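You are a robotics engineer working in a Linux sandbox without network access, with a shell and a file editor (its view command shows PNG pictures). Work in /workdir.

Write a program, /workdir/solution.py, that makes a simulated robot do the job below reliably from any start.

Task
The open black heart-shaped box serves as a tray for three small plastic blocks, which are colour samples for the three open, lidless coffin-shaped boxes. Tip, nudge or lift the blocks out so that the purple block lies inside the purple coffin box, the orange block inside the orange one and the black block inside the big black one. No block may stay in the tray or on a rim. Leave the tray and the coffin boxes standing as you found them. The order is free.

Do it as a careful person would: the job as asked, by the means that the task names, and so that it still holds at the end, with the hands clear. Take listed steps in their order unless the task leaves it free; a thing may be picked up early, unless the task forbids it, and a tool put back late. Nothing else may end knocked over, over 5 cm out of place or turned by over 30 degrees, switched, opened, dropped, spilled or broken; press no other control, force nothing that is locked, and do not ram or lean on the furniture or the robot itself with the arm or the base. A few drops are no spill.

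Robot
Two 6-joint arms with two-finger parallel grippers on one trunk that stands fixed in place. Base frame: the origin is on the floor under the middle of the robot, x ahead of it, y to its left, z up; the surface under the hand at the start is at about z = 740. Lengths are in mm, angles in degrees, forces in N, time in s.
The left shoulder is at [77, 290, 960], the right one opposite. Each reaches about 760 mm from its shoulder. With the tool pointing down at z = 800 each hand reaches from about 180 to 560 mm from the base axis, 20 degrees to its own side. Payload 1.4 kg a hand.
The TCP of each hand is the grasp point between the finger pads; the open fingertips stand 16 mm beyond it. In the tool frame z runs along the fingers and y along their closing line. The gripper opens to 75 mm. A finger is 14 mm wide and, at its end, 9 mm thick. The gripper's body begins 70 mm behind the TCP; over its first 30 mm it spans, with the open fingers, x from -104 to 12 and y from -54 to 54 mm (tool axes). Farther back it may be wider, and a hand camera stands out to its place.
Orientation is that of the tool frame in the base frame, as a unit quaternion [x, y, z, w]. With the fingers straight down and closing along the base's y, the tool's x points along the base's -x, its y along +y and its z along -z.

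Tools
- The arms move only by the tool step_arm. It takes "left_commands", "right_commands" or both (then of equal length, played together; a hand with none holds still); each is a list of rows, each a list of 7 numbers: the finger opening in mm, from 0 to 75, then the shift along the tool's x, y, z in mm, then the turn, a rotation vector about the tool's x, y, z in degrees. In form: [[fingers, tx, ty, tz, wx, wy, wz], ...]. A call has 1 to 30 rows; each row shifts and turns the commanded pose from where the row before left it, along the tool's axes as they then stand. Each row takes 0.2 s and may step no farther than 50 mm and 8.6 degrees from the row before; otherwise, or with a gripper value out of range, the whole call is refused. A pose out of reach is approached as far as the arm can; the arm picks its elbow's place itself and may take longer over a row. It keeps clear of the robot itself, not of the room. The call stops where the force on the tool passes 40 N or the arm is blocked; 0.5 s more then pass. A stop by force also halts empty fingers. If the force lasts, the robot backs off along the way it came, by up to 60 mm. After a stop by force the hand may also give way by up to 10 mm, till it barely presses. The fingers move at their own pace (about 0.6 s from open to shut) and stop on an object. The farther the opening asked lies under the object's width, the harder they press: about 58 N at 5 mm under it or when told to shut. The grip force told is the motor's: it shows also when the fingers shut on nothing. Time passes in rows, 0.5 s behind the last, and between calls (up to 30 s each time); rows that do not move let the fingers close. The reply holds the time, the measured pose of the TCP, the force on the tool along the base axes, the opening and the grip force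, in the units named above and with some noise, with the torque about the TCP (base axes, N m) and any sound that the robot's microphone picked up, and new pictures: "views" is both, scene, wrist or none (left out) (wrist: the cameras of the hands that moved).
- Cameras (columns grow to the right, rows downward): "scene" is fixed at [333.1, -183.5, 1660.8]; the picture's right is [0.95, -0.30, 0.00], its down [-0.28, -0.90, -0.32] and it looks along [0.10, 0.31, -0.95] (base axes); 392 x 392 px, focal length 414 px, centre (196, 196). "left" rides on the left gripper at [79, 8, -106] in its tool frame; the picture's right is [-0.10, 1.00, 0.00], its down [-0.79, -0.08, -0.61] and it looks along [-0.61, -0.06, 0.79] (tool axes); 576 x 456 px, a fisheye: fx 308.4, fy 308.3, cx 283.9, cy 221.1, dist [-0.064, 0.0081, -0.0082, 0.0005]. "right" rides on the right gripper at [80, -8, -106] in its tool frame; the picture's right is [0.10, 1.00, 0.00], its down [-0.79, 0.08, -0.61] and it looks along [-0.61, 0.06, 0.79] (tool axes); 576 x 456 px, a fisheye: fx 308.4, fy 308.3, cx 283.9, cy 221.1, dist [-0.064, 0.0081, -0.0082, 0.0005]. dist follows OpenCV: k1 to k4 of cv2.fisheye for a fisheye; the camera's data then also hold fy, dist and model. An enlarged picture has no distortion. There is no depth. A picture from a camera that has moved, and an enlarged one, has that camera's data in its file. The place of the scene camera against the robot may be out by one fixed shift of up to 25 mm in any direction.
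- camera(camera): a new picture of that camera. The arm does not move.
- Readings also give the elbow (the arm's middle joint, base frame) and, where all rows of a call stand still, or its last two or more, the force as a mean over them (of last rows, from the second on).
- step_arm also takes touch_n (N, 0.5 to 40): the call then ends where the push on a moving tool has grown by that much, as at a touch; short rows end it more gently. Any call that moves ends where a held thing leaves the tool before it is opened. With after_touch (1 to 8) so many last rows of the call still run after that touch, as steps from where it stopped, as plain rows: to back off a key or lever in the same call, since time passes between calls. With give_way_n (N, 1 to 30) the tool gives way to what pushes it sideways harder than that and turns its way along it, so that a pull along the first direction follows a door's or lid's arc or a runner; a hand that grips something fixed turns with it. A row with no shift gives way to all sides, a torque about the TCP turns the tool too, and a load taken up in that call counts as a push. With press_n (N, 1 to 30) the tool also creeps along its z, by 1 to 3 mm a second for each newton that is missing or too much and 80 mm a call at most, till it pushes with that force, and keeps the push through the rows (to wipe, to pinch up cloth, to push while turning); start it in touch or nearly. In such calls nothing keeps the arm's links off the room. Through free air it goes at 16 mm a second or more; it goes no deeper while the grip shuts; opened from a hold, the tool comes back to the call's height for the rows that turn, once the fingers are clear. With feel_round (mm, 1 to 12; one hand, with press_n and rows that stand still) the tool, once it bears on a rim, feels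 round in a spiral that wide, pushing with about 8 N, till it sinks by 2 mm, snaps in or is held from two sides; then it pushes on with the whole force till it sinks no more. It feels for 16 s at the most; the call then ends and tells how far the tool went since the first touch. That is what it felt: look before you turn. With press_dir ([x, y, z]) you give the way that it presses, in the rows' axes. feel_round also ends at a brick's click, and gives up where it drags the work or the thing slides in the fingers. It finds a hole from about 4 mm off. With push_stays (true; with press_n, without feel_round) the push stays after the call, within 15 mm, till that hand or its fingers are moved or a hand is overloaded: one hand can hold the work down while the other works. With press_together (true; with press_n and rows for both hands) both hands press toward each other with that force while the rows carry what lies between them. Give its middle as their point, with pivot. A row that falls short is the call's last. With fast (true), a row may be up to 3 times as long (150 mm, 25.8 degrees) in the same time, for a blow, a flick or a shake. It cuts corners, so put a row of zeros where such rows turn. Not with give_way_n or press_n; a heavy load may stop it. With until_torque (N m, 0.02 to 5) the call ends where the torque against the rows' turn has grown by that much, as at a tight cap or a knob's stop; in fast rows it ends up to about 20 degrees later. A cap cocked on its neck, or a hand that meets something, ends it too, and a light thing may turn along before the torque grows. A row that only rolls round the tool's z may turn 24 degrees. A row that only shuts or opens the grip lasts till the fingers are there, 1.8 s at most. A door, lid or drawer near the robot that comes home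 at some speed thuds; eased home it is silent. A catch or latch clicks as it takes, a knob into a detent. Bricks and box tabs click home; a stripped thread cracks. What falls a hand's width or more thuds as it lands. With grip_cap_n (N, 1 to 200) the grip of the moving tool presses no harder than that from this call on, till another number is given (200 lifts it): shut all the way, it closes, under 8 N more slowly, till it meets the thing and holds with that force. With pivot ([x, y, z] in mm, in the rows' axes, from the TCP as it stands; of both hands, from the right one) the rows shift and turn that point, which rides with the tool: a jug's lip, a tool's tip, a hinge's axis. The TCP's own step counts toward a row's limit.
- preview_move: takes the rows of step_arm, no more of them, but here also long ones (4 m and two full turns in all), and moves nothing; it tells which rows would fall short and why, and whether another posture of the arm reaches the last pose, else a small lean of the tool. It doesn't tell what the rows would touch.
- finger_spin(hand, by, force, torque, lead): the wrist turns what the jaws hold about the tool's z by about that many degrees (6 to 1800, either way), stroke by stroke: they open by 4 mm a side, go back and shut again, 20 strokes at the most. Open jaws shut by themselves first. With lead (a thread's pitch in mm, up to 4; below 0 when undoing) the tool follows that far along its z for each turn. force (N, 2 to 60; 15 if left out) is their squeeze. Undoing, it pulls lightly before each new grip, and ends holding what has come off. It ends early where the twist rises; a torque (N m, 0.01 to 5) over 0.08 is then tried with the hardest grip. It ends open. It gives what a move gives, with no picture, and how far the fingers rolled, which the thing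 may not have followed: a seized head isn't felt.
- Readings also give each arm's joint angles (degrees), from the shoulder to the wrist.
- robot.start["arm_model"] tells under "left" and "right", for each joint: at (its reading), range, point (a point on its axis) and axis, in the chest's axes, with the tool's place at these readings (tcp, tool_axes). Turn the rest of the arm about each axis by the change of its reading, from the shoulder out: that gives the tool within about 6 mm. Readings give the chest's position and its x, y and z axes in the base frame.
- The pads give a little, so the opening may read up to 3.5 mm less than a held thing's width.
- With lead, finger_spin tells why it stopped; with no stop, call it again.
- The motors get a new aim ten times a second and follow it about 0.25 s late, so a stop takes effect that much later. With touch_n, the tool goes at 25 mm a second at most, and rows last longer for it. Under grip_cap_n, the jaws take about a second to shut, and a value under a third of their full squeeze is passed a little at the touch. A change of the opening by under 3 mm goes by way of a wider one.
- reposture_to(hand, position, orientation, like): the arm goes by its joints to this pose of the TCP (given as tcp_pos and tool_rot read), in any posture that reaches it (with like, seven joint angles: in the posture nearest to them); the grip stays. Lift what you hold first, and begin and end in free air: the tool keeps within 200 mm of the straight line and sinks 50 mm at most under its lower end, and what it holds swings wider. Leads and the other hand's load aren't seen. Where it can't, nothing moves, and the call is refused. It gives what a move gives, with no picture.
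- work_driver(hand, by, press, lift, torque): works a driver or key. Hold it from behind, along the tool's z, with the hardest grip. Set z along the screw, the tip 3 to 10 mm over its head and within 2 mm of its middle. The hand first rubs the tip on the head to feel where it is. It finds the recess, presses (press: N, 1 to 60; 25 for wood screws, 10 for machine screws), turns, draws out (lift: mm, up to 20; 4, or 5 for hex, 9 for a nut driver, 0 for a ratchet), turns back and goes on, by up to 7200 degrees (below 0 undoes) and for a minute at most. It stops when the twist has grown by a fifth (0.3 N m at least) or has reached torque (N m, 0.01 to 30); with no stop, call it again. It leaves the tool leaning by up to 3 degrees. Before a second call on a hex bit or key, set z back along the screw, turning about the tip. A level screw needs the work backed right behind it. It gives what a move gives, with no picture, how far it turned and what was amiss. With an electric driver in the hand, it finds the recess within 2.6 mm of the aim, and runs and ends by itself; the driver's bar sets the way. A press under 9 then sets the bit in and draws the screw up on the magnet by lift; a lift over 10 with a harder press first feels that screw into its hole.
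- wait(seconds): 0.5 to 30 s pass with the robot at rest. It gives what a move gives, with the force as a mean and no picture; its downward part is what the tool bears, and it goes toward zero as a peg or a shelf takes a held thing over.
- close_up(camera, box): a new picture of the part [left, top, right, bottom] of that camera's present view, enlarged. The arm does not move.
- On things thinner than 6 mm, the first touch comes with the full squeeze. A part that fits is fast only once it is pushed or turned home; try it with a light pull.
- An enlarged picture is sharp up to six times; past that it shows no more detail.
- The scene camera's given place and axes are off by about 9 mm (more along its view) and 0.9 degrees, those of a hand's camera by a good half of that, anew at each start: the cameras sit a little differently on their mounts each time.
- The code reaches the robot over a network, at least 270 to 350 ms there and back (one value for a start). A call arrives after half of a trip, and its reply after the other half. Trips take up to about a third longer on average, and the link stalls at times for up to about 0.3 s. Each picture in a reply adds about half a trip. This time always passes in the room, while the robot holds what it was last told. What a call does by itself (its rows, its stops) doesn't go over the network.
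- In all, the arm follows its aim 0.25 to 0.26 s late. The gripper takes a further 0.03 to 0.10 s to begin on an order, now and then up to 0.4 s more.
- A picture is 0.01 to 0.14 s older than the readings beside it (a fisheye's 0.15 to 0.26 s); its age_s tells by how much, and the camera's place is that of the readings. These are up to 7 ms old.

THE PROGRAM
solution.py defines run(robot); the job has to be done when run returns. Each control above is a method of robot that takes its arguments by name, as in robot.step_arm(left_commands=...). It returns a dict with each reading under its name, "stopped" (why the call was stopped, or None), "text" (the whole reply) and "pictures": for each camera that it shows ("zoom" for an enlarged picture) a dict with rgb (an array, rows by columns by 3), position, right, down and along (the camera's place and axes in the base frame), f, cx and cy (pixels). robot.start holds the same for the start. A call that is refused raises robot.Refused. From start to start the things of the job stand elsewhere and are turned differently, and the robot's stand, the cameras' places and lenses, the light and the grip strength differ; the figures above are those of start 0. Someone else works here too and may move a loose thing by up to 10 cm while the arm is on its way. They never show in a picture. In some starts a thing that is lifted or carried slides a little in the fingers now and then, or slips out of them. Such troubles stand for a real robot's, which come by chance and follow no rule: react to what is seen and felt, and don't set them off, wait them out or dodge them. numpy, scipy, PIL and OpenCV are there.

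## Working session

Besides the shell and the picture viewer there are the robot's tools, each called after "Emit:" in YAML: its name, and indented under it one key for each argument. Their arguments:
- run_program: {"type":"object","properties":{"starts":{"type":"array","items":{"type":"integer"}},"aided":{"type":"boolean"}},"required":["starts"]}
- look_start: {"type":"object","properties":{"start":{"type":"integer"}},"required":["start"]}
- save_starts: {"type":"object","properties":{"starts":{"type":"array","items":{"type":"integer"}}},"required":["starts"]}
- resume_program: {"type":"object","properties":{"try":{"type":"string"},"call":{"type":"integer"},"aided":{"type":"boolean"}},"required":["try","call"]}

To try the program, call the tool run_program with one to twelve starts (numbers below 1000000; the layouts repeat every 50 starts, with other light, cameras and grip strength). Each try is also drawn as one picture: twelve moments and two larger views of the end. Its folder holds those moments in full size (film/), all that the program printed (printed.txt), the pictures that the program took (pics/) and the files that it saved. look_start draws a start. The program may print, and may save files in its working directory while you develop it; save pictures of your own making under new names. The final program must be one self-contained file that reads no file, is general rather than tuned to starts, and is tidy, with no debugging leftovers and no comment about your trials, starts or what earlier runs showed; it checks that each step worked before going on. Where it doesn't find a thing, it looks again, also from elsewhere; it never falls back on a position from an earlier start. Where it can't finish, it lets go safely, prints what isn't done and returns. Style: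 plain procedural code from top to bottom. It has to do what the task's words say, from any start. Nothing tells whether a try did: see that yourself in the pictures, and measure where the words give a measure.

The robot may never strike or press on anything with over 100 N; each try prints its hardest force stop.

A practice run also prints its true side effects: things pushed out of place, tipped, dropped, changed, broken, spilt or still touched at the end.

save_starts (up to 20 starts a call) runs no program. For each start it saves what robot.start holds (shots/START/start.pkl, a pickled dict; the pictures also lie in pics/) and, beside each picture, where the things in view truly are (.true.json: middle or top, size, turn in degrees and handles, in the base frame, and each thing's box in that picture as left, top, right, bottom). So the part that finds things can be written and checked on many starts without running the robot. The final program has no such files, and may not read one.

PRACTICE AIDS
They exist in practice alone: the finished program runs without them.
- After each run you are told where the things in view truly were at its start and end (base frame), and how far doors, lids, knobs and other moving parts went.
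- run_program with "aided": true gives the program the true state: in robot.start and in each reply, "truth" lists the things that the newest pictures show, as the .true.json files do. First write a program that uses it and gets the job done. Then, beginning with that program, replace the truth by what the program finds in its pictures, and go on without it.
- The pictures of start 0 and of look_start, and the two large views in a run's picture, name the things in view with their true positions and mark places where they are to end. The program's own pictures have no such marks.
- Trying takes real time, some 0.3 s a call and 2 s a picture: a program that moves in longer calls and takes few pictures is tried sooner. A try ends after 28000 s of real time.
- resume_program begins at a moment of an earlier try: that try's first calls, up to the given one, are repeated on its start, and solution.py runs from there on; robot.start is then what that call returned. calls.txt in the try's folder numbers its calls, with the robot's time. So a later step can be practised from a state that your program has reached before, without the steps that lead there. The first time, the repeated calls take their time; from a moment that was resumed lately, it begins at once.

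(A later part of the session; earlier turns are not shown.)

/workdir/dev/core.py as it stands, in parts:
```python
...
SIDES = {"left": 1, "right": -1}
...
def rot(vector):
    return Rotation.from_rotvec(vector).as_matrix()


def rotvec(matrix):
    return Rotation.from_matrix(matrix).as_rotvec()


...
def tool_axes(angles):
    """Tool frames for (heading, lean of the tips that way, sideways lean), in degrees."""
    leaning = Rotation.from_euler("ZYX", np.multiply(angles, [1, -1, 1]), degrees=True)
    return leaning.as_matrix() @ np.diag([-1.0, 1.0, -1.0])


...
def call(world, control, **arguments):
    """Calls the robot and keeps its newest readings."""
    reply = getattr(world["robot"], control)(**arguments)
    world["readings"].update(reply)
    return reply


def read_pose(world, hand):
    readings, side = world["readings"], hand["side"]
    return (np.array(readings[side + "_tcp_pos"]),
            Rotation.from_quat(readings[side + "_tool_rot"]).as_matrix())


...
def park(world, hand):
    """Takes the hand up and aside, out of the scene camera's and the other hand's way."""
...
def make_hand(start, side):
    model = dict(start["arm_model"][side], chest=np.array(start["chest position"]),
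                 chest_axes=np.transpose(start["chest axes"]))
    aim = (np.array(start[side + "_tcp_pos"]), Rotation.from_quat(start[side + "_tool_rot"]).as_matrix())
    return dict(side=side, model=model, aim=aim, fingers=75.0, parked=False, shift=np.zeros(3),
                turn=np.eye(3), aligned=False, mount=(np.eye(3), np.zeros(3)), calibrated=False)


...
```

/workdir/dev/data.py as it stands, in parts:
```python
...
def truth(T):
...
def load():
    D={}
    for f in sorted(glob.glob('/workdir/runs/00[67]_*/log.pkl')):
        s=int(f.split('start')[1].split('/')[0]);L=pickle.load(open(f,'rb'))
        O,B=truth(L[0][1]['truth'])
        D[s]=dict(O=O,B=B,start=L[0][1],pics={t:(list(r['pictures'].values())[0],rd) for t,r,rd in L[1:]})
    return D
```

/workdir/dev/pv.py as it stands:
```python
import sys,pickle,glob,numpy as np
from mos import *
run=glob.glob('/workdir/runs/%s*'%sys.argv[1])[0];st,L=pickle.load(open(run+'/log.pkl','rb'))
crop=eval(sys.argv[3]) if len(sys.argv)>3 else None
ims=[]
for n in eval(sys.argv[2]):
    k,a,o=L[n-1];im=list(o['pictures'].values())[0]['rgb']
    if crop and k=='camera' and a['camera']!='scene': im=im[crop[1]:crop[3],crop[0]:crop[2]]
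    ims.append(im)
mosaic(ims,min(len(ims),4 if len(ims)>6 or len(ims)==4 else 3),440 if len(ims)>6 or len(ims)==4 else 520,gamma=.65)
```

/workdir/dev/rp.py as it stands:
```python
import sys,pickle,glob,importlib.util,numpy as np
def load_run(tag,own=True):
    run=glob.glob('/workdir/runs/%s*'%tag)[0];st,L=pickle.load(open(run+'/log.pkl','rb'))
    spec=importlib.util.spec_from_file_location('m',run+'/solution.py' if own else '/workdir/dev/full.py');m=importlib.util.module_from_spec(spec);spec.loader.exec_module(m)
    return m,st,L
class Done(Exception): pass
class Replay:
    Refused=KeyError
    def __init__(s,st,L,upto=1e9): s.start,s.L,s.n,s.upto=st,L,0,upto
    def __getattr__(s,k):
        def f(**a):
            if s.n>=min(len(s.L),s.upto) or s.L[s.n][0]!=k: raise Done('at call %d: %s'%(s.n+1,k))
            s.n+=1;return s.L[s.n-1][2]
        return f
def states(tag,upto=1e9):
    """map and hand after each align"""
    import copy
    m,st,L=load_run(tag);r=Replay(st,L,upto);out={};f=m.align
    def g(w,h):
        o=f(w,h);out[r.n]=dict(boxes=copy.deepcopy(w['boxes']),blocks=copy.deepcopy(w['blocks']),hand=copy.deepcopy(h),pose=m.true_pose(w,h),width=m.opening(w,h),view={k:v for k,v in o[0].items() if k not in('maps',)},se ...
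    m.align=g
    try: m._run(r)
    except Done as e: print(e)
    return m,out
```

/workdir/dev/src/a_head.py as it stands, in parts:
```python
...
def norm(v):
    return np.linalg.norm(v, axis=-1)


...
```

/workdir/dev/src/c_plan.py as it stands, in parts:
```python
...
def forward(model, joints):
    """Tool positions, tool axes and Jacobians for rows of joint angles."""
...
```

```bash
cd /workdir/dev; cat > j2.py <<'E'
import sys,numpy as np
from rp import *
from scipy.spatial.transform import Rotation as R
m,st,L=load_run(sys.argv[1])
np.set_printoptions(precision=1,suppress=True,linewidth=200)
p=st['pictures']['left'];P=np.array(st['left_tcp_pos']);A=R.from_quat(st['left_tool_rot']).as_matrix()
C=np.array([p['right'],p['down'],p['along']]).T
e0=A.T@(np.array(p['position'])-P);C0=A.T@C
last=st
for n,(k,ar,o) in enumerate(L,1):
    if 'left_tcp_pos' in o: last=o;ln=n;lk=len(ar.get('left_commands',[]))
    if k=='camera' and ar['camera']=='left':
        p=o['pictures']['left'];C=np.array([p['right'],p['down'],p['along']]).T
        A=C@C0.T;P=np.array(p['position'])-A@e0
        print(n,ln,lk,'moved',P-last['left_tcp_pos'],'%.1f'%np.degrees(np.linalg.norm(R.from_matrix(A@R.from_quat(last['left_tool_rot']).as_matrix().T).as_rotvec())),'q',np.array(last['left_joint angles'])[[0,1,3,4]],p.get('age_s'))
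print([k for k in o],[k for k in p])
E
OMP_NUM_THREADS=1 python j2.py 011
```

```text
11 10 6 moved [ 0.4 -0.2  0.4] 0.1 q [28.4 56.  42.5 51.5] 0.166
13 10 6 moved [ 0.4 -0.2  0.4] 0.1 q [28.4 56.  42.5 51.5] 0.171
15 14 7 moved [-1.4  1.7 -2.2] 0.6 q [29.2 74.5 21.8 60.5] 0.188
26 25 1 moved [0.  0.1 0.5] 0.0 q [29.4 72.6 35.8 46. ] 0.17
33 32 3 moved [-0.1 -0.7  0.3] 0.1 q [29.4 70.6 43.4 40.8] 0.171
37 36 7 moved [0.3 0.5 0. ] 0.1 q [17.1 62.7 45.1 51.3] 0.189
42 41 1 moved [0.1 0.1 0.1] 0.1 q [15.4 66.8 44.6 49.2] 0.186
48 47 6 moved [-0.3 -0.8  0.4] 0.2 q [30.9 69.7 33.  48.9] 0.16
54 53 1 moved [ 0.  -0.5  0.3] 0.1 q [30.8 71.9 37.8 41.8] 0.175
56 55 2 moved [ 0.  -0.1  0.6] 0.1 q [30.8 72.4 40.5 38.7] 0.173
61 60 13 moved [ 0.  -0.3  0.7] 0.1 q [43.6 73.8 30.3 32.1] 0.163
63 60 13 moved [ 0.1 -0.8  0.9] 0.2 q [43.6 73.8 30.3 32.1] 0.187
71 70 1 moved [-0.1 -0.5  0.1] 0.1 q [44.1 76.2 31.3 29.7] 0.185
75 74 8 moved [-3.   2.3 -5. ] 1.1 q [29.  71.1 25.7 61.5] 0.179
87 86 1 moved [-2.6  1.3 -2.6] 0.7 q [29.3 76.1 17.3 64.1] 0.169
96 95 5 moved [-1.5 -0.2 -1. ] 0.2 q [29.5 73.  34.3 48.7] 0.191
106 105 18 moved [-2.6  1.4 -2.1] 0.8 q [29.6 72.1 27.7 60.1] 0.173
108 105 18 moved [-0.7  0.1  0.5] 0.3 q [29.6 72.1 27.7 60.1] 0.179
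114 113 2 moved [ 0.1 -0.1  0.3] 0.0 q [30.2 73.7 33.  51.2] 0.176
121 120 1 moved [ 0.  -0.2 -0.2] 0.1 q [29.9 71.7 40.1 45.4] 0.162
146 145 1 moved [-0.1  0.5 -1.2] 0.3 q [21.6 80.9 19.4 30.7] 0.181
156 155 4 moved [ 7.9 -3.6 16.9] 2.6 q [22.5 86.6 15.8 28.8] 0.177
169 168 1 moved [-2.9  1.3 -7.1] 1.2 q [22.4 82.2 18.4 27.4] 0.18
171 168 1 moved [ -6.7   3.3 -19.3] 2.8 q [22.4 82.2 18.4 27.4] 0.17
178 177 4 moved [0.6 0.5 2. ] 0.3 q [22.5 81.6 23.3 25.2] 0.164
180 179 1 moved [ 2.8 -1.2  2.4] 0.7 q [22.6 77.4 30.6 22.3] 0.171
187 186 1 moved [0.2 0.  0. ] 0.1 q [29.7 54.5 64.7 22.9] 0.176
190 189 6 moved [ 0.2 -0.2  0.4] 0.1 q [30.  56.7 71.9 15.1] 0.182
203 202 18 moved [ 0.1 -0.4  4.1] 0.4 q [29.2 75.9 17.8 63.8] 0.186
221 220 19 moved [-1.4  0.6 -0.9] 0.5 q [30.3 68.2 34.  43.5] 0.159
227 226 1 moved [ 0.1 -0.3  0.8] 0.1 q [29.9 72.4 25.8 54.6] 0.179
237 236 1 moved [ 0.3 -0.3  0.2] 0.1 q [30.  73.8 32.2 46.7] 0.171
246 245 1 moved [ 0.5 -0.1  0.3] 0.0 q [30.3 74.8 35.3 42.8] 0.173
262 261 1 moved [-0.   1.4 -5.3] 0.5 q [22.6 83.6 12.5 38.8] 0.179
269 268 3 moved [0.1 0.1 0.8] 0.1 q [21.8 82.3 22.8 28.1] 0.163
288 287 2 moved [ 0.4 -0.2  0.6] 0.1 q [22.2 78.4 21.8 35.2] 0.186
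290 289 8 moved [ 0.8 -1.4  1.7] 0.2 q [30.9 56.  61.6 26.3] 0.161
294 293 7 moved [ 0.2 -0.2  0.5] 0.1 q [29.7 58.9 69.5 17. ] 0.191
297 296 1 moved [-0.6 -0.1 -0.5] 0.1 q [29.6 59.3 67.9 17.2] 0.163
308 307 18 moved [ 0.4 -0.2  0.8] 0.1 q [30.1 66.5 38.1 49.5] 0.165
319 318 1 moved [-0.1 -0.4  0.2] 0.0 q [30.  71.5 37.9 46.4] 0.171
324 323 1 moved [ 0.  -0.2  0.1] 0.1 q [29.9 73.1 37.8 44.7] 0.162
333 332 2 moved [ 4.4 -2.5 13.4] 1.8 q [21.8 79.5 18.6 40.2] 0.189
342 341 1 moved [0.3 0.2 0.4] 0.2 q [28.7 65.6 33.7 53.1] 0.165
348 347 1 moved [ 3.1 -0.9 12.6] 1.3 q [20.9 78.4 21.3 39.2] 0.183
357 356 1 moved [0.9 0.8 0.9] 0.1 q [28.4 65.3 34.5 52.7] 0.166
361 360 1 moved [ 0.5 -0.7  0.8] 0.2 q [20.2 79.7 17.2 43.2] 0.19
369 368 1 moved [ 0.3 -0.2  0.6] 0.1 q [20.6 77.5 31.  28.6] 0.176
375 374 1 moved [-0.4 -0.9 -0.7] 0.2 q [21.2 78.1 20.2 40.8] 0.186
385 384 1 moved [ 0.2 -0.1  0.3] 0.1 q [21.1 77.7 29.6 29.5] 0.192
396 395 1 moved [ 0.2 -0.  -0. ] 0.1 q [30.3 54.4 63.9 24.6] 0.189
403 402 7 moved [0.1 0.1 0.1] 0.1 q [30.4 60.1 66.1 17. ] 0.177
['stopped', 'text', '3.92 times; it has an f, cx and cy of its own', 'pictures'] ['position', 'right', 'down', 'along', 'f', 'cx', 'cy', 'fy', 'dist', 'model', 'age_s', 'rgb']
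```

```bash
cd /workdir/dev; cat > x1_tail.py <<'E'

def run(robot):
    np.set_printoptions(precision=1, suppress=True, linewidth=200)
    world = dict(robot=robot, readings=dict(robot.start), boxes={}, blocks={}, placed=set(), scene_lift=0.0,
                 hands={side: make_hand(robot.start, side) for side in SIDES})
    h = world['hands']['left']; out = []
    park(world, world['hands']['right'])
    def show(tag):
        r = world['readings']; p, A = read_pose(world, h)
        out.append('%s t%.2f err %s rot %.1f q %s F %s' % (tag, r['clock'], p - h['aim'][0], np.degrees(rotvec(A @ h['aim'][1].T))[1], np.array(r['left_joint angles'])[[0,1,3,4]], np.round(r['left_force'])))
    def raw(p, A, n, smooth=False, samples=6):
        a, B = h['aim']; tw = rotvec(A @ B.T); rows = []
        s = np.linspace(0, 1, n + 1)
        if smooth: s = s * s * (3 - 2 * s)
        cur, C = a, B
        for k in range(1, n + 1):
            q, Q = a + s[k] * (p - a), rot(s[k] * tw) @ B
            rows.append([75.0, *((q - cur) @ C).tolist(), *np.degrees(rotvec(C.T @ Q)).tolist()]); cur, C = q, Q
        h['aim'] = (cur, C)
        o = call(world, 'step_arm', left_commands=rows); show('MOVE %s n%d %s' % (p, n, o['stopped']))
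        for _ in range(samples):
            call(world, 'wait', seconds=0.5); show('   ')
    A = tool_axes([-18, 47, 0]); P = np.array([600., 70, 860])
    raw(P, A, 20, samples=4)
    P = np.array([695., 48, 850]); raw(P, A, 6, samples=10)
    raw(P + [5, -2, 10], A, 1, samples=10)
    raw(P + [0, 0, -10], A, 1, samples=10)
    raw(P + [8, -3, 0], A, 10, True, samples=8)
    raw(P + [-8, 3, 0], A, 10, True, samples=8)
    raw(P + [-8, 3, -20], A, 10, True, samples=6)
    raw(np.array([600., 70, 860]), A, 6, samples=6)
    raw(P, A, 25, True, samples=6)
    open('trace.txt', 'w').write('\n'.join(out) + '\n')
E
cat core.py x1_tail.py > ../solution.py
```

```text
(no output)
```

Emit:
run_program:
  starts: [27]

```text
start 27: the program ran to its end; ended at 118 s after 78 calls; force stops 0; side effects: none; picture: runs/012_start27/film.png
truly, at the start (base frame, mm): broken-off print support middle [560.0, 30.0, 748.0], turned 0.0 degrees; coffin box middle [705.0, 29.0, 759.0], turned 0.0 degrees; broken-off print support middle [590.0, 50.0, 748.0], turned 0.0 degrees; small coffin box middle [579.0, 153.0, 755.0], turned -90.0 degrees; broken-off print support middle [590.0, 10.0, 748.0], turned 0.0 degrees; small coffin box middle [557.0, -160.0, 755.0], turned 48.0 degrees; heart box middle [570.0, 31.0, 761.0], turned -90.0 degrees; ghost earrings on card middle [585.0, 293.0, 747.0], turned -90.0 degrees; sticky note pack middle [610.0, 246.0, 744.0], turned -90.0 degrees
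truly, at the end (base frame, mm): broken-off print support middle [560.0, 30.0, 748.0], turned 0.0 degrees; coffin box middle [705.0, 29.0, 759.0], turned 0.0 degrees; broken-off print support middle [590.0, 50.0, 748.0], turned 0.0 degrees; small coffin box middle [579.0, 153.0, 755.0], turned -90.0 degrees; broken-off print support middle [590.0, 10.0, 748.0], turned 0.0 degrees; small coffin box middle [557.0, -160.0, 755.0], turned 48.0 degrees; heart box middle [570.0, 31.0, 761.0], turned -90.0 degrees; pill case lid middle [781.0, 136.0, 759.0], turned to -0.0 degrees (shut 0.0, open 115.0); hinged pill case middle [779.0, 135.0, 748.0], turned -90.0 degrees; steel rod middle [749.0, -52.0, 744.0], turned -90.0 degrees; skull jar badge middle [727.0, 177.0, 742.0], turned -90.0 degrees; postage stamp badge middle [749.0, 177.0, 741.0], turned -90.0 degrees; tuck of the large white mailer box middle [778.0, -100.0, 806.0], turned to 86.0 degrees (shut 0.0, open 90.0); bagged pumpkin sign middle [864.0, 84.0, 750.0], turned -90.0 degrees; stained glass badge middle [699.0, 234.0, 741.0], turned -90.0 degrees; skull charm middle [671.0, 234.0, 743.0], turned -90.0 degrees
truly, parts that move: pill case lid turns from 0 (shut) to 115 (open) degrees: -0 at the start, -0 to -0 on the way, -0 at the end; tuck of the large white mailer box turns from 0 (shut) to 90 (open) degrees: 86 at the start, 86 to 86 on the way, 86 at the end
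```

```bash
cd /workdir; cp dev/full.py solution.py; cat runs/012_start27/trace.txt
```

```text
MOVE [600.  70. 860.] n20 None t6.20 err [-3.5  0.2  2.2] rot 0.3 q [24.1 44.2 80.5  8.7] F [-6.  2.  1.]
    t7.50 err [-3.4  0.2  2.3] rot 0.4 q [24.1 44.2 80.5  8.8] F [-5.  2. -1.]
    t8.80 err [-3.3  0.2  2.3] rot 0.4 q [24.1 44.2 80.5  8.8] F [-5.  2. -0.]
    t10.20 err [-3.2  0.2  2.4] rot 0.4 q [24.1 44.2 80.5  8.8] F [-6.  1.  1.]
    t11.50 err [-3.2  0.2  2.4] rot 0.4 q [24.1 44.2 80.5  8.8] F [-5.  1.  1.]
MOVE [695.  48. 850.] n6 None t13.60 err [-8.7  0.   4. ] rot -0.3 q [22.5 78.5 16.8 37.3] F [-4.  1.  2.]
    t14.90 err [-8.2 -0.1  5.5] rot -0.5 q [22.5 78.5 16.6 37.4] F [-4.  1.  1.]
    t16.20 err [-8.1  0.   5.6] rot -0.6 q [22.5 78.5 16.6 37.4] F [-2.  1.  1.]
    t17.60 err [-8.   0.   5.7] rot -0.6 q [22.5 78.6 16.5 37.4] F [-3.  1.  0.]
    t18.90 err [-8.   0.1  5.7] rot -0.6 q [22.5 78.6 16.5 37.4] F [-2.  2.  1.]
    t20.30 err [-7.9  0.1  5.8] rot -0.6 q [22.5 78.6 16.5 37.4] F [-2. -0.  1.]
    t21.60 err [-7.8  0.2  5.9] rot -0.6 q [22.5 78.6 16.5 37.4] F [-3.  0.  1.]
    t23.00 err [-7.8  0.2  5.9] rot -0.6 q [22.5 78.6 16.4 37.4] F [-3.  1.  1.]
    t24.30 err [-7.7  0.3  6. ] rot -0.6 q [22.5 78.6 16.4 37.4] F [-3. -0.  1.]
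    t25.60 err [-7.9  0.4  6.2] rot -0.6 q [22.5 78.6 16.4 37.4] F [-3.  0.  1.]
    t27.00 err [-7.9  0.4  6.3] rot -0.6 q [22.5 78.6 16.4 37.4] F [-2.  0.  2.]
MOVE [700.  46. 860.] n1 None t28.00 err [-18.    4.6 -17.5] rot 1.2 q [22.5 80.9 13.7 39.9] F [ 0. -0. -1.]
    t29.40 err [-19.3   5.2 -28. ] rot 2.0 q [22.5 81.9 13.6 39.7] F [ 0. -0. -4.]
    t30.70 err [-19.2   5.2 -27.9] rot 2.0 q [22.5 81.9 13.7 39.7] F [ 0. -0. -4.]
    t32.00 err [-19.2   5.2 -27.8] rot 2.0 q [22.5 81.8 13.7 39.7] F [ 1.  0. -4.]
    t33.40 err [-19.2   5.3 -27.7] rot 2.0 q [22.5 81.8 13.7 39.7] F [-0. -1. -2.]
    t34.70 err [-19.2   5.3 -27.5] rot 2.0 q [22.5 81.8 13.7 39.7] F [ 0. -0. -2.]
    t36.10 err [-19.1   5.2 -27.2] rot 2.0 q [22.5 81.8 13.7 39.7] F [-0. -1. -4.]
    t37.40 err [-19.1   5.3 -27.1] rot 2.0 q [22.5 81.8 13.8 39.7] F [ 1.  0. -4.]
    t38.70 err [-19.    5.3 -27. ] rot 2.0 q [22.5 81.7 13.8 39.7] F [-0. -0. -2.]
    t40.00 err [-19.    5.3 -26.9] rot 2.0 q [22.5 81.7 13.8 39.7] F [-0.  0. -4.]
    t41.40 err [-19.    5.4 -26.8] rot 2.0 q [22.5 81.7 13.8 39.7] F [ 1. -0. -3.]
MOVE [695.  48. 840.] n1 None t42.40 err [-11.5   1.7  -5.3] rot -0.7 q [22.5 72.4 33.9 26. ] F [ 7. -3. -1.]
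    t43.80 err [-12.9   2.7  -7.6] rot -0.3 q [22.5 72.4 34.  26.4] F [-5.  2. -0.]
    t45.10 err [-12.9   2.7  -7.5] rot -0.3 q [22.5 72.4 34.  26.4] F [-5.  2. -1.]
    t46.50 err [-12.8   2.7  -7.5] rot -0.3 q [22.5 72.4 34.  26.4] F [-4.  2. -1.]
    t47.80 err [-12.8   2.7  -7.4] rot -0.3 q [22.5 72.4 34.  26.4] F [-5.  2.  0.]
    t49.10 err [-12.8   2.8  -7.3] rot -0.3 q [22.5 72.4 34.  26.4] F [-5.  1.  0.]
    t50.50 err [-12.7   2.8  -7.3] rot -0.3 q [22.5 72.4 34.  26.4] F [-5.  2.  0.]
    t51.80 err [-12.7   2.8  -7.2] rot -0.3 q [22.5 72.4 33.9 26.4] F [-5.  2. -0.]
    t53.10 err [-12.7   2.8  -7.2] rot -0.3 q [22.5 72.4 33.9 26.4] F [-4.  1. -1.]
    t54.50 err [-12.6   2.8  -7.1] rot -0.3 q [22.5 72.4 33.9 26.4] F [-4.  2.  0.]
    t55.80 err [-12.6   2.8  -7.1] rot -0.3 q [22.5 72.4 33.9 26.4] F [-4.  2. -1.]
MOVE [703.  45. 850.] n10 None t58.70 err [-23.8   7.4 -34.5] rot 2.9 q [22.4 83.4 13.7 39.2] F [ 1. -1. -4.]
    t60.00 err [-19.3   5.7 -25.6] rot 1.5 q [22.4 82.6 14.1 38.1] F [ 1. -0. -3.]
    t61.30 err [-19.3   5.7 -25.5] rot 1.5 q [22.4 82.6 14.1 38.1] F [ 2.  0. -3.]
    t62.70 err [-19.3   5.8 -25.5] rot 1.5 q [22.4 82.6 14.1 38.1] F [ 1. -1. -2.]
    t64.00 err [-19.3   5.8 -25.4] rot 1.5 q [22.4 82.6 14.2 38.1] F [ 1.  0. -2.]
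    t65.30 err [-19.3   5.8 -25.3] rot 1.5 q [22.4 82.5 14.2 38.1] F [ 1. -1. -3.]
    t66.70 err [-19.3   5.8 -25.2] rot 1.5 q [22.4 82.5 14.2 38.1] F [ 1. -0. -3.]
    t68.00 err [-19.3   5.9 -25.2] rot 1.5 q [22.4 82.5 14.2 38.1] F [ 0. -1. -3.]
    t69.30 err [-19.2   5.9 -25.1] rot 1.5 q [22.4 82.5 14.2 38.1] F [ 1.  0. -4.]
MOVE [687.  51. 850.] n10 None t72.20 err [-15.9   4.9 -20.1] rot 1.1 q [22.4 68.6 41.4 24.3] F [10. -4. -1.]
    t73.50 err [-16.    4.9 -20.1] rot 1.1 q [22.4 68.6 41.4 24.3] F [ 9. -4. -1.]
    t74.80 err [-16.    5.  -20.1] rot 1.1 q [22.4 68.6 41.4 24.3] F [ 8. -3. -1.]
    t76.20 err [-16.   5. -20.] rot 1.1 q [22.4 68.6 41.4 24.2] F [ 8. -3. -1.]
    t77.50 err [-16.   5. -20.] rot 1.1 q [22.4 68.6 41.5 24.2] F [ 8. -4. -1.]
    t78.90 err [-16.    5.  -19.9] rot 1.1 q [22.4 68.5 41.5 24.2] F [ 8. -3. -1.]
    t80.20 err [-16.    5.  -19.9] rot 1.1 q [22.4 68.5 41.5 24.2] F [ 9. -4. -1.]
    t81.50 err [-16.    5.  -19.8] rot 1.1 q [22.4 68.5 41.5 24.2] F [ 8. -3. -1.]
    t82.90 err [-16.    5.1 -19.8] rot 1.1 q [22.4 68.5 41.5 24.2] F [ 8. -4. -1.]
MOVE [687.  51. 830.] n10 None t85.70 err [-14.3   3.9  -9.4] rot 0.2 q [22.4 68.8 43.7 20.9] F [-3.  1.  0.]
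    t87.10 err [-14.4   3.7  -9.1] rot 0.2 q [22.5 68.7 43.7 20.9] F [ 2. -1. -0.]
    t88.40 err [-14.4   3.7  -9.1] rot 0.2 q [22.5 68.7 43.7 20.9] F [ 3. -0.  1.]
    t89.70 err [-14.4   3.7  -9.1] rot 0.2 q [22.5 68.7 43.7 20.9] F [ 2. -1.  0.]
    t91.10 err [-14.4   3.8  -9.2] rot 0.2 q [22.5 68.7 43.7 20.9] F [ 2. -1.  0.]
    t92.40 err [-14.4   3.8  -9.2] rot 0.2 q [22.5 68.7 43.7 20.9] F [ 1. -1.  0.]
    t93.80 err [-14.4   3.8  -9.2] rot 0.2 q [22.5 68.7 43.7 20.9] F [ 1. -2. -0.]
MOVE [600.  70. 860.] n6 None t95.80 err [-13.3   6.2 -15.4] rot 0.8 q [24.  43.6 85.4  5. ] F [ 7. -4. -1.]
    t97.20 err [-13.4   6.1 -15.6] rot 0.8 q [24.  43.7 85.5  5. ] F [ 5. -2. -2.]
    t98.50 err [-13.5   6.1 -15.6] rot 0.9 q [24.  43.7 85.5  5. ] F [ 6. -1. -1.]
    t99.80 err [-13.5   6.1 -15.6] rot 0.9 q [24.  43.6 85.5  5. ] F [ 5. -2. -1.]
    t101.20 err [-13.6   6.  -15.6] rot 0.9 q [24.  43.6 85.5  5. ] F [ 6. -2. -0.]
    t102.50 err [-13.6   6.  -15.6] rot 0.9 q [24.  43.6 85.5  5. ] F [ 5. -2. -1.]
    t103.80 err [-13.7   6.  -15.5] rot 0.9 q [24.  43.6 85.5  5. ] F [ 4. -1. -1.]
MOVE [695.  48. 850.] n25 None t109.70 err [-13.    1.1  -1.6] rot -0.9 q [22.6 71.2 33.3 27.7] F [-10.   4.   0.]
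    t111.00 err [-13.    1.1  -1.5] rot -0.9 q [22.6 71.2 33.3 27.7] F [-9.  4. -0.]
    t112.40 err [-12.9   1.2  -1.5] rot -0.9 q [22.6 71.2 33.3 27.7] F [-9.  4. -1.]
    t113.70 err [-12.9   1.2  -1.5] rot -0.9 q [22.6 71.2 33.2 27.7] F [-9.  4.  0.]
    t115.00 err [-12.8   1.2  -1.5] rot -0.9 q [22.6 71.2 33.2 27.7] F [-8.  3.  0.]
    t116.40 err [-12.8   1.3  -1.5] rot -0.9 q [22.6 71.2 33.2 27.7] F [-9.  3. -0.]
    t117.70 err [-12.7   1.3  -1.4] rot -0.9 q [22.6 71.2 33.2 27.7] F [-8.  3. -0.]
```

```bash
cd /workdir/dev; OMP_NUM_THREADS=1 python pv.py 011 "[75,96,106,203,290,333,348,361]"; cat > j3.py <<'E'
import sys,numpy as np
from rp import *
m,st,L=load_run(sys.argv[1])
np.set_printoptions(precision=1,suppress=True,linewidth=200)
h=m.make_hand(st,'left');rows=[]
for n,(k,ar,o) in enumerate(L,1):
    if 'left_tcp_pos' in o:
        q=np.array(o['left_joint angles']);p,A,_=m.forward(h['model'],np.radians(q)[None,m.JOINTS])
        rows.append([q[3],*(p[0]-o['left_tcp_pos'])])
rows=np.array(rows)
for a,b in zip([10,15,18,22,26,30,35,40,50,70],[15,18,22,26,30,35,40,50,70,120]):
    s=rows[(rows[:,0]>=a)&(rows[:,0]<b)];print(a,b,len(s),s[:,1:].mean(0),s[:,1:].std(0))
E
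OMP_NUM_THREADS=1 python j3.py 011; cat data.py | head -30; cat t12.py
```

```text
10 15 21 [-0.1 -0.2 -0.2] [0.3 0.3 0.5]
15 18 41 [-0.1 -0.1 -0.2] [0.2 0.3 0.4]
18 22 57 [-0.1 -0.2  0. ] [0.2 0.4 0.4]
22 26 31 [-0.2 -0.  -0. ] [0.2 0.3 0.3]
26 30 21 [-0.2 -0.2 -0.1] [0.3 0.4 0.5]
30 35 31 [-0.1 -0.1  0. ] [0.3 0.2 0.4]
35 40 29 [-0.1 -0.1  0. ] [0.3 0.3 0.3]
40 50 21 [-0.1 -0.2 -0. ] [0.2 0.3 0.3]
50 70 29 [-0.1 -0.  -0.2] [0.2 0.3 0.3]
70 120 16 [-0.1 -0.  -0.1] [0.3 0.2 0.3]
import pickle,glob,numpy as np,json
def truth(T):
    T=T['things'] if isinstance(T,dict) else T
    O={};B=[]
    for t in T:
        if t['name']=='heart box':O['tray']=t
        if t['name']=='coffin box':O['black']=t
        if t['name']=='small coffin box':O['purple' if t['size'][1]>112 else 'orange']=t
        if t['name'].startswith('broken'):B.append(t)
    return O,B
def load():
    D={}
    for f in sorted(glob.glob('/workdir/runs/00[67]_*/log.pkl')):
        s=int(f.split('start')[1].split('/')[0]);L=pickle.load(open(f,'rb'))
        O,B=truth(L[0][1]['truth'])
        D[s]=dict(O=O,B=B,start=L[0][1],pics={t:(list(r['pictures'].values())[0],rd) for t,r,rd in L[1:]})
    return D
from full import *
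import full,pickle,sys
from data import truth
import json
full._W.update(echo=1,w=dict(readings={}))
for s in eval(sys.argv[1]):
    st=pickle.load(open('/workdir/shots/%d/start.pkl'%s,'rb'));T=[]
    import glob
    for f in glob.glob('/workdir/shots/%d/**/*.true.json'%s,recursive=True):
        t=json.load(open(f));T+=t['things'] if isinstance(t,dict) else t
    O,_=truth(T);boxes={k:make_box(k,[*t['centre'][:2],np.radians(t['yaw'])]) for k,t in O.items()};tr=boxes['tray'];y=tr['pose'][2]+np.pi/2
    B={c:make_block(c,BLOCK_SIZES[0],FLOOR,[*(tr['pose'][:2]+rot2(y)@uv),y],'tray') for c,uv in(('purple',(19.8,18.4)),('orange',(19.8,-21.2)),('black',(-9.9,-1.4)))}
    h=make_hand(st,'left');print(s,tr['pose'])
    for c in COLOURS:
        b=B.pop(c);th=[*boxes.values(),*B.values()];g=plan_grasp(h,b,th,tool_axes([-35,15,0]))
        if g and c in boxes: plan_release(h,g['held'],boxes[c],th,g['axes'])
```

View /workdir/m.png

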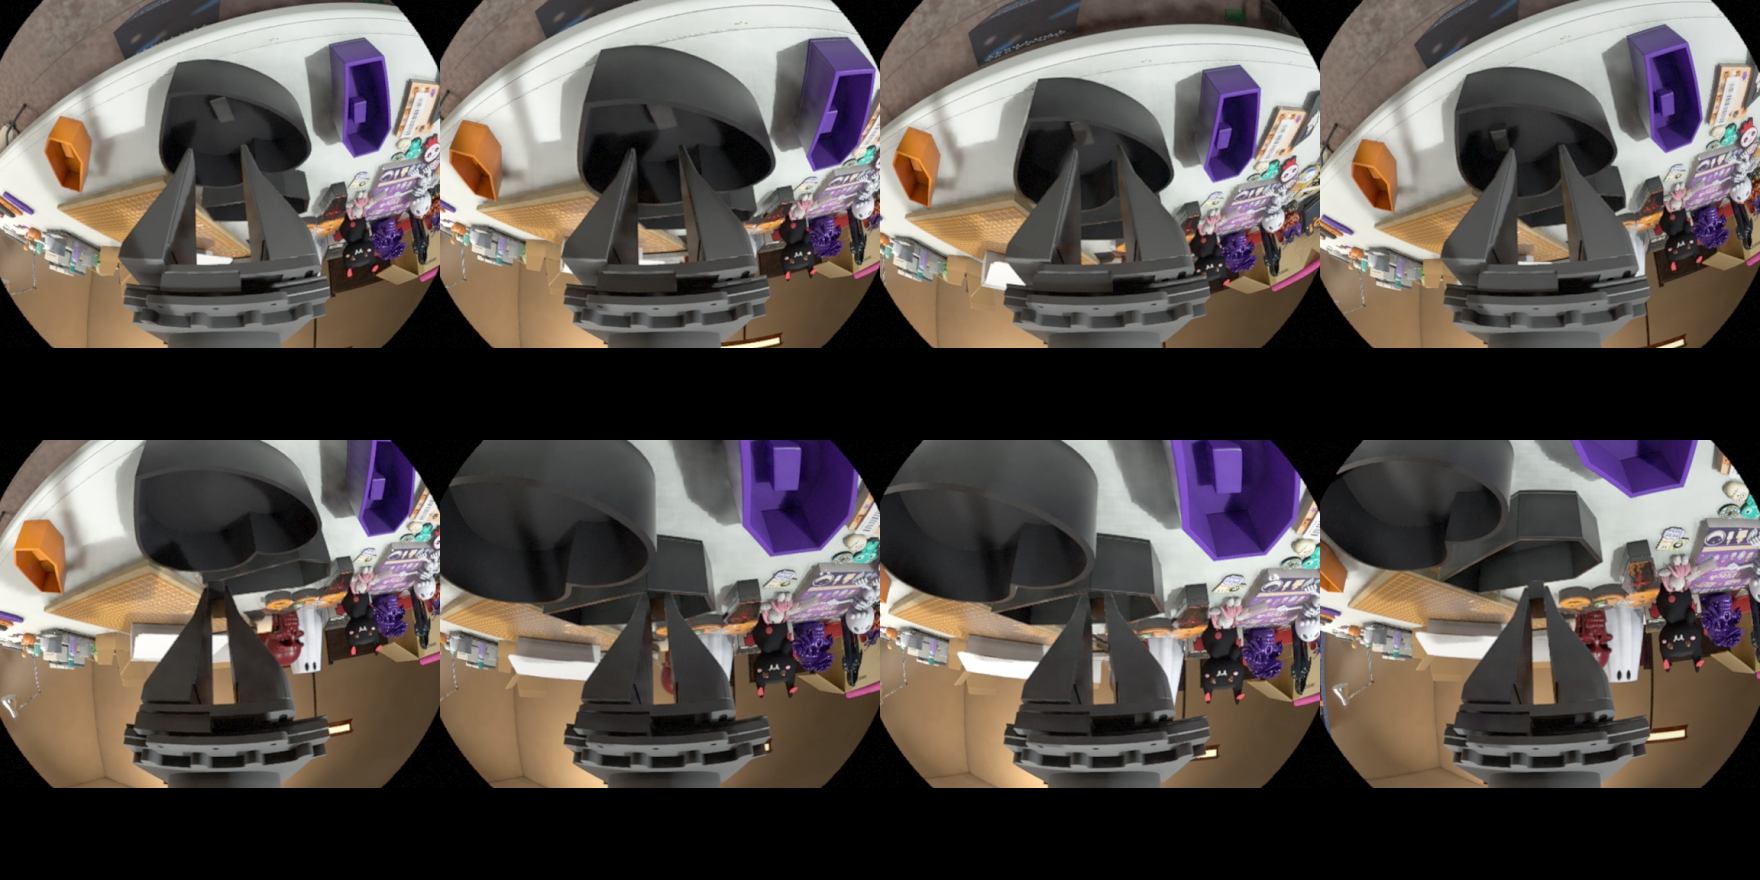

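```bash
cd /workdir/dev; cat > j4.py <<'E'
import glob,json,numpy as np
from data import truth
for s in range(50):
    T=[]
    for f in glob.glob('/workdir/shots/%d/**/*.true.json'%s,recursive=True):
        t=json.load(open(f));T+=t['things'] if isinstance(t,dict) else t
    if not T: continue
    O,_=truth(T)
    print(s,' '.join('%s(%.0f %.0f %.0f)'%(k[0],*O[k]['centre'][:2],O[k]['yaw']) for k in('tray','black','purple','orange') if k in O), 'dist L %.0f R %.0f'%tuple(np.hypot(O['black']['centre'][0]-60,O['black']['centre'][1]-y) for y in(300,-300)) if 'black' in O else '')
E
python j4.py
```

```text
0 t(496 43 -135) b(620 -65 49) p(588 123 -135) o(371 -61 31) dist L 668 R 607
1 t(461 8 -135) b(554 -89 -45) p(553 88 -135) o(329 -82 113) dist L 629 R 537
2 t(461 8 -135) b(554 -89 -45) p(563 69 41) o(348 -79 51) dist L 629 R 537
3 t(496 43 -135) b(589 -53 -45) p(613 109 42) o(396 -68 138) dist L 636 R 584
4 t(496 43 -135) b(589 -54 -45) p(632 59 -129) o(367 -56 100) dist L 637 R 583
5 t(496 43 -135) b(589 -53 -45) p(619 97 -135) o(371 -59 -86) dist L 636 R 584
6 t(531 78 -135) b(625 -18 -45) p(635 165 -131) o(371 -71 172) dist L 648 R 631
7 t(496 -28 -135) b(589 -124 -45) p(614 34 56) o(367 -131 16) dist L 678 R 558
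8 t(567 43 -135) b(660 -53 -45) p(674 108 -147) o(471 -39 41) dist L 696 R 649
9 t(531 78 -135) b(625 -18 -45) p(631 140 33) o(416 -57 131) dist L 648 R 631
10 t(461 8 -135) b(568 -97 -131) p(548 99 -137) o(343 -81 -84) dist L 645 R 547
11 t(461 8 -135) b(554 -89 -45) p(584 39 -132) o(344 -81 -164) dist L 629 R 537
12 t(531 8 -135) b(653 -71 -135) p(642 85 45) o(414 -64 134) dist L 699 R 636
13 t(531 8 -135) b(625 -89 -45) p(629 100 37) o(390 -118 137) dist L 686 R 603
14 t(496 -28 -135) b(589 -124 -45) p(615 36 41) o(330 -161 81) dist L 678 R 558
15 t(531 8 -135) b(625 -89 -45) p(659 41 35) o(379 -136 114) dist L 686 R 603
16 t(496 43 -135) b(589 -54 -45) p(588 123 -135) o(363 -61 -8) dist L 637 R 583
17 t(531 8 -135) b(625 -89 -45) p(630 79 54) o(411 -128 138) dist L 686 R 603
18 t(496 43 -135) b(589 -53 -45) p(616 112 -130) o(318 -114 88) dist L 636 R 584
19 t(496 43 -135) b(589 -54 -45) p(575 142 -132) o(331 -101 15) dist L 637 R 583
20 t(496 43 -135) b(589 -53 -45) p(588 123 -135) o(360 -63 72) dist L 636 R 584
21 t(531 78 -135) b(625 -18 -45) p(623 159 -135) o(431 -31 -36) dist L 648 R 631
22 t(496 43 -135) b(589 -53 -45) p(618 111 50) o(357 -98 -43) dist L 636 R 584
23 t(531 8 -135) b(625 -89 -45) p(659 30 -135) o(422 -77 -164) dist L 686 R 603
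24 t(496 43 -135) b(589 -53 -45) p(618 94 66) o(396 -57 -37) dist L 636 R 584
25 t(496 43 -135) b(589 -53 -45) p(605 90 -131) o(375 -66 -49) dist L 636 R 584
26 t(496 43 -135) b(589 -54 -45) p(568 144 -128) o(325 -113 -26) dist L 637 R 583
27 t(570 31 -90) b(705 29 0) p(579 153 -90) o(557 -160 48) dist L 700 R 724
28 t(496 43 -135) b(589 -53 -45) p(573 132 36) o(379 -40 -143) dist L 636 R 584
29 t(496 43 -135) b(589 -54 -45) p(588 123 -135) o(333 -110 -31) dist L 637 R 583
30 t(496 43 -135) b(589 -54 -45) p(578 120 -142) o(359 -77 132) dist L 637 R 583
31 t(531 78 -135) b(654 -27 34) p(623 159 -135) o(424 -34 122) dist L 678 R 654
32 t(461 8 -135) b(554 -89 -45) p(557 95 48) o(352 -87 166) dist L 629 R 537
33 t(567 43 -135) b(684 -58 -131) p(652 150 -140) o(457 -56 138) dist L 719 R 669
34 t(461 8 -135) b(554 -89 -45) p(554 60 -135) o(311 -113 -27) dist L 629 R 537
35 t(531 8 -135) b(652 -97 -132) p(644 71 48) o(422 -85 143) dist L 713 R 626
```

```bash
cd /workdir/dev; OMP_NUM_THREADS=1 python j1.py 011 23 73 | cut -d' ' -f1,3- ; OMP_NUM_THREADS=1 python j1.py 011 391 402| cut -d' ' -f1,3-
```

```text
23 6 71.4 aim [585.4  35.6 778.3] read [586.4  36.4 780.7] q [ 29.5  72.4   0.   37.3  45.4 107.   27.4] lag [ 0.2  0.7 -0.9  0.7  0.3  0.3] 0.0 [ 6. -2.  0.]
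24 1 72.6 aim [587.8  36.5 783.7] read [587.3  37.7 785. ] q [ 29.2  72.2   0.   36.7  46.  106.7  27.1] lag [ 0.   0.8 -1.4  0.7 -0.2 -0.1] 0.0 [-12.   6.   1.]
25 1 73.7 aim [588.1  33.1 785. ] read [589.   34.3 785.7] q [ 29.4  72.6   0.   35.8  46.  106.7  27.1] lag [ 0.1  0.5 -1.   0.8 -0.2  0.3] 0.0 [ 1. -0.  1.]
27 1 76.1 aim [583.   35.4 788.9] read [581.   38.1 780.9] q [ 29.4  69.9   0.   42.1  43.1 106.5  27.2] lag [ 0.1 -0.7 -0.2  0.1 -0.1  0.4] 0.0 [14. -9. -2.]
28 1 77.1 aim [585.   35.5 794.1] read [580.8  38.3 785. ] q [ 29.5  69.6   0.   41.8  43.8 106.7  27.5] lag [ 0.  -0.3 -1.3  0.4  0.   0.3] 0.0 [ 6. -3. -2.]
29 1 78.2 aim [583.9  35.9 784.4] read [584.   36.3 789.1] q [ 29.4  69.7   0.   40.8  43.9 106.4  27.3] lag [ 0.1  1.1 -1.1  0.5  0.1 -0.1] 0.0 [ 1. -1.  1.]
30 1 79.4 aim [576.4  40.5 771.8] read [577.5  40.1 776.3] q [ 29.4  70.3   0.   42.2  43.7 106.6  27.5] lag [ 0.1  1.  -1.   0.7  0.2  0.1] 0.0 [-9.  6.  1.]
31 2 80.7 aim [585.6  35.4 795.7] read [582.7  37.6 787. ] q [ 29.5  70.    0.   40.7  44.3 106.7  27.4] lag [ 0.1 -0.6 -0.6  0.2  0.1  0. ] 0.0 [-10.   6.  -1.]
32 3 82.1 aim [579.7  38.5 761.5] read [582.4  38.4 769.9] q [ 29.4  70.6   0.   43.4  40.8 106.8  27.5] lag [ 0.1  1.3 -0.9  0.6 -0.1 -0. ] 0.0 [-6.  2.  2.]
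34 6 85.7 aim [579.7  38.5 761.5] read [582.7  37.4 768.2] q [ 29.5  70.9   0.   43.3  40.5 106.7  27.4] lag [ 0.   1.  -0.7  0.8 -0.1  0. ] 0.0 [ 6. -4.  2.]
35 5 87.6 aim [583.3  36.4 835.4] read [582.1  37.8 826.3] q [ 29.5  67.5   0.   36.8  50.3 106.6  27.3] lag [ 0.1 -0.  -1.9  1.4 -0.   0.1] 0.0 [ 6. -3. -1.]
36 7 92.2 aim [592.6 142.8 821. ] read [591.6 142.3 823.5] q [17.1 62.7  0.  45.1 51.3 98.2 24.5] lag [-0.2  1.1 -1.7  1.  -0.4 -0.2] 0.0 [-6.  2.  1.]
38 1 96.8 aim [594.6 148.  820. ] read [594.6 146.6 822.9] q [15.4 66.5  0.  37.6 56.6 94.1 23.8] lag [-0.2  0.7 -0.7  0.4 -0.4 -0.5] 0.0 [ 5. -1.  0.]
39 4 98.4 aim [592.4 149.1 784.1] read [591.6 147.8 787.3] q [15.4 67.6  0.  43.5 50.3 94.  23.5] lag [-0.2  0.1  0.5 -0.8 -0.3 -0.4] 0.0 [-10.   3.   0.]
40 1 99.5 aim [598.2 149.3 796.2] read [594.  148.1 785.8] q [15.4 67.2  0.  44.6 48.8 94.3 23.5] lag [-0.2 -0.9 -0.4  0.2  0.  -0.3] 0.0 [ 8. -3. -0.]
41 1 100.5 aim [598.5 147.3 802.9] read [593.7 147.5 789.7] q [15.4 66.8  0.  44.6 49.2 94.2 23.6] lag [-0.2 -0.8 -1.2  0.8 -0.3  0.2] 0.0 [10. -3. -2.]
43 6 103.7 aim [598.5 147.3 802.9] read [593.9 147.6 790.8] q [15.4 66.7  0.  44.6 49.2 94.2 23.7] lag [-0.2 -0.6 -1.5  0.9 -0.2  0.1] 0.0 [ 5. -2. -1.]
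44 3 105.2 aim [597.5 147.6 837. ] read [596.3 147.1 829.9] q [15.3 65.4  0.  38.4 56.1 94.1 23.7] lag [-0.1 -0.7 -0.2  0.3 -0.2  0.1] 0.0 [-6.  1. -2.]
45 1 106.2 aim [595.5 149.1 829.5] read [592.1 148.7 820.7] q [15.3 65.4  0.  40.2 55.3 94.2 23.8] lag [-0.1 -0.7 -0.5  0.1  0.2  0.1] 0.0 [10. -2. -1.]
46 1 107.3 aim [596.  146.7 833.5] read [593.3 147.1 825.4] q [15.5 64.9  0.  40.1 55.2 94.5 23.7] lag [-0.  -0.1 -1.4  0.9 -0.1 -0.2] 0.0 [-8.  2. -2.]
47 6 120.1 aim [582.5   5.4 820.5] read [583.7   6.1 825.8] q [ 30.9  69.7   0.   33.   48.9 103.2  29.4] lag [ 0.1  0.9 -0.7  0.4  0.1  0.1] 0.0 [-13.   7.  -1.]
50 6 133.0 aim [582.5   5.4 820.5] read [583.6   5.2 826.4] q [ 31.   69.8   0.   32.9  49.  103.2  29.3] lag [ 0.1  1.  -0.9  0.6  0.1  0.1] 0.0 [-6.  5. -0.]
51 1 134.1 aim [581.8   3.7 821.4] read [582.8   2.5 827.3] q [ 30.8  70.5   0.   31.   50.  100.7  26. ] lag [-0.   1.4 -1.6  1.1 -0.1 -0.4] 0.0 [-13.   6.  -0.]
52 6 136.1 aim [580.3   4.1 775.9] read [580.    3.  780.4] q [ 30.9  71.6   0.   39.3  41.  100.6  25.6] lag [-0.1  0.8 -0.8  0.3  0.  -0.2] 0.0 [ 4. -2.  1.]
53 1 137.2 aim [583.    3.6 779.9] read [583.    2.  784.9] q [ 30.8  71.9   0.   37.8  41.8 100.7  25.8] lag [-0.1  0.6 -0.1 -0.1  0.3  0.4] 0.0 [-13.   7.   1.]
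55 2 139.6 aim [581.    5.6 760.8] read [582.1   2.8 768.8] q [ 30.8  72.4   0.   40.5  38.7 100.7  25.9] lag [-0.1  1.  -0.3  0.2  0.3  0.3] 0.0 [-5.  3.  2.]
57 6 143.1 aim [581.    5.6 760.8] read [582.4   3.1 768.8] q [ 30.7  72.4   0.   40.5  38.7 100.7  26. ] lag [-0.   1.  -0.5  0.3  0.4  0.3] 0.0 [ 1. -1.  2.]
58 5 144.9 aim [582.3   4.9 822.6] read [580.2   3.8 820.4] q [ 30.9  70.1   0.   33.2  48.7 101.   26.1] lag [-0.2  0.9 -2.3  1.4 -0.1  0.1] 0.0 [ 2.  0. -2.]
59 1 145.9 aim [583.    4.9 826. ] read [583.4   3.3 827. ] q [ 30.7  70.3   0.   31.5  49.6 100.5  25.7] lag [-0.1  0.8 -1.5  1.3 -0.1 -0. ] 0.0 [10. -6.  0.]
60 13 151.7 aim [ 538.2 -154.1  821.2] read [ 540.4 -152.8  827.4] q [43.6 73.8  0.  30.3 32.1 91.6  2. ] lag [ 0.1  1.1 -1.2  0.6 -0.5 -0.4] 0.0 [-11.  10.   0.]
64 1 167.1 aim [ 532.1 -159.9  827.4] read [ 533.5 -158.   827.4] q [44.2 76.6  0.  24.2 36.7 91.   1.7] lag [ 0.2  1.2 -2.4  1.4 -0.1 -0.4] 0.0 [ 5. -5. -1.]
65 1 168.1 aim [ 532.5 -159.3  830. ] read [ 531.2 -155.7  819.9] q [44.3 76.8  0.  24.9 36.7 91.4  1.8] lag [ 0.2  1.1 -4.   2.1  0.1  0.2] 0.0 [10. -8. -2.]
66 1 169.2 aim [ 532.4 -160.5  834. ] read [ 532.4 -157.5  826.5] q [44.3 76.7  0.  24.  37.1 91.2  2. ] lag [ 0.2  0.8 -2.9  1.6 -0.   0.1] 0.0 [ 6. -6. -3.]
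67 1 170.2 aim [ 533.7 -159.6  835.6] read [ 533.9 -158.4  833.4] q [44.3 76.4  0.  23.4 37.4 91.6  1.9] lag [ 0.1  1.  -2.4  1.4  0.1 -0.3] 0.0 [ 5. -4. -1.]
68 5 172.1 aim [ 532.2 -157.8  791.8] read [ 532.1 -156.9  792. ] q [44.3 76.9  0.  31.4 29.6 91.4  1.7] lag [ 0.1  0.3 -0.4  0.1  0.1 -0.2] 0.0 [ 9. -9. -0.]
69 2 173.5 aim [ 535.7 -161.1  810.5] read [ 535.1 -160.1  806.9] q [44.4 76.4  0.  29.7 30.6 91.5  1.7] lag [ 0.  -0.6  0.7 -0.6  0.   0.3] 0.0 [10. -9. -1.]
70 1 174.7 aim [ 535.8 -159.1  804.6] read [ 534.6 -157.5  800.6] q [44.1 76.2  0.  31.3 29.7 91.1  1.8] lag [-0.  -0.5  0.4 -0.6 -0.1  0.3] 0.0 [ 6. -6. -1.]
72 6 177.8 aim [ 535.8 -159.1  804.6] read [ 533.6 -157.4  797.6] q [44.1 76.1  0.  32.  29.2 91.1  2.1] lag [ 0.  -0.4 -0.4 -0.1  0.2  0.1] 0.0 [-3.  2. -0.]
73 4 179.5 aim [ 533.  -156.4  829.1] read [ 533.2 -157.5  832.3] q [44.2 75.3  0.  25.8 36.1 91.1  2.1] lag [-0.   1.1 -1.7  1.1  0.1  0. ] 0.0 [-7.  6. -2.]
391 8 926.5 aim [573.6  13.6 844.9] read [576.7  13.7 842.8] q [30.3 52.9  0.  65.  23.8 98.1 12.4] lag [ 0.2 -0.8  1.  -0.1  0.1  0.3] 0.0 [ 2. -1. -0.]
392 1 927.5 aim [570.5  13.3 823.9] read [580.7   9.7 843.2] q [30.4 54.2  0.  62.6 24.6 97.7 12.5] lag [ 0.2  0.9  1.6  0.2 -0.   0.2] 0.0 [ 1. -0.  3.]
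393 2 928.7 aim [563.2  19.2 811.5] read [566.6  18.9 818.2] q [30.3 54.7  0.  65.9 24.4 97.8 12.5] lag [ 0.2  0.6 -0.1  0.5  0.3  0.2] 0.0 [-4.  2.  1.]
394 1 929.8 aim [573.   13.5 836.3] read [569.   17.2 825.3] q [30.4 54.5  0.  64.7 25.3 98.  12.5] lag [ 0.2 -0.7 -0.7 -0.1  0.2 -0.3] 0.0 [-3.  3. -3.]
395 1 930.8 aim [576.   10.4 839.6] read [575.2  13.2 833.2] q [30.3 54.4  0.  63.9 24.6 97.7 12.4] lag [ 0.2 -0.6 -0.1 -0.1  0.1 -0.2] 0.0 [ 8. -4. -1.]
397 1 935.1 aim [576.6   9.2 825. ] read [577.7  11.5 832.2] q [30.4 54.9  0.  63.3 24.3 97.7 12.4] lag [ 0.1  1.2 -0.8  0.3 -0.4 -0.2] 0.0 [-9.  5.  1.]
398 1 936.2 aim [577.1  11.9 821.5] read [576.9  13.  824.7] q [30.2 56.   0.  62.6 24.9 97.5 12.5] lag [-0.   0.4 -0.1 -0.3 -0.3  0.2] 0.0 [-8.  5.  0.]
399 1 937.2 aim [577.2  11.  833.3] read [576.8  12.1 825.5] q [30.4 55.9  0.  62.7 24.7 97.8 12.7] lag [ 0.  -1.1  0.8 -0.5 -0.1 -0. ] 0.0 [ 9. -5. -1.]
400 1 938.3 aim [578.1  12.4 836.4] read [576.8  13.3 826.4] q [30.1 55.5  0.  63.3 24.4 97.2 12.4] lag [ 0.  -1.3  0.6 -0.5 -0.  -0.2] 0.0 [ 9. -5. -2.]
401 1 939.3 aim [580.1   9.7 844. ] read [576.3  12.6 829.3] q [30.3 55.2  0.  63.2 24.6 97.7 12.5] lag [ 0.1 -1.1 -0.7  0.2 -0.  -0.2] 0.0 [ 4. -2. -3.]
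402 7 941.6 aim [573.9  13.2 768.9] read [576.8  11.9 777.9] q [30.4 60.1  0.  66.1 17.  97.8 12.6] lag [-0.   0.6  0.8 -0.8 -0.2 -0.3] 0.0 [ 1. -1.  1.]
```

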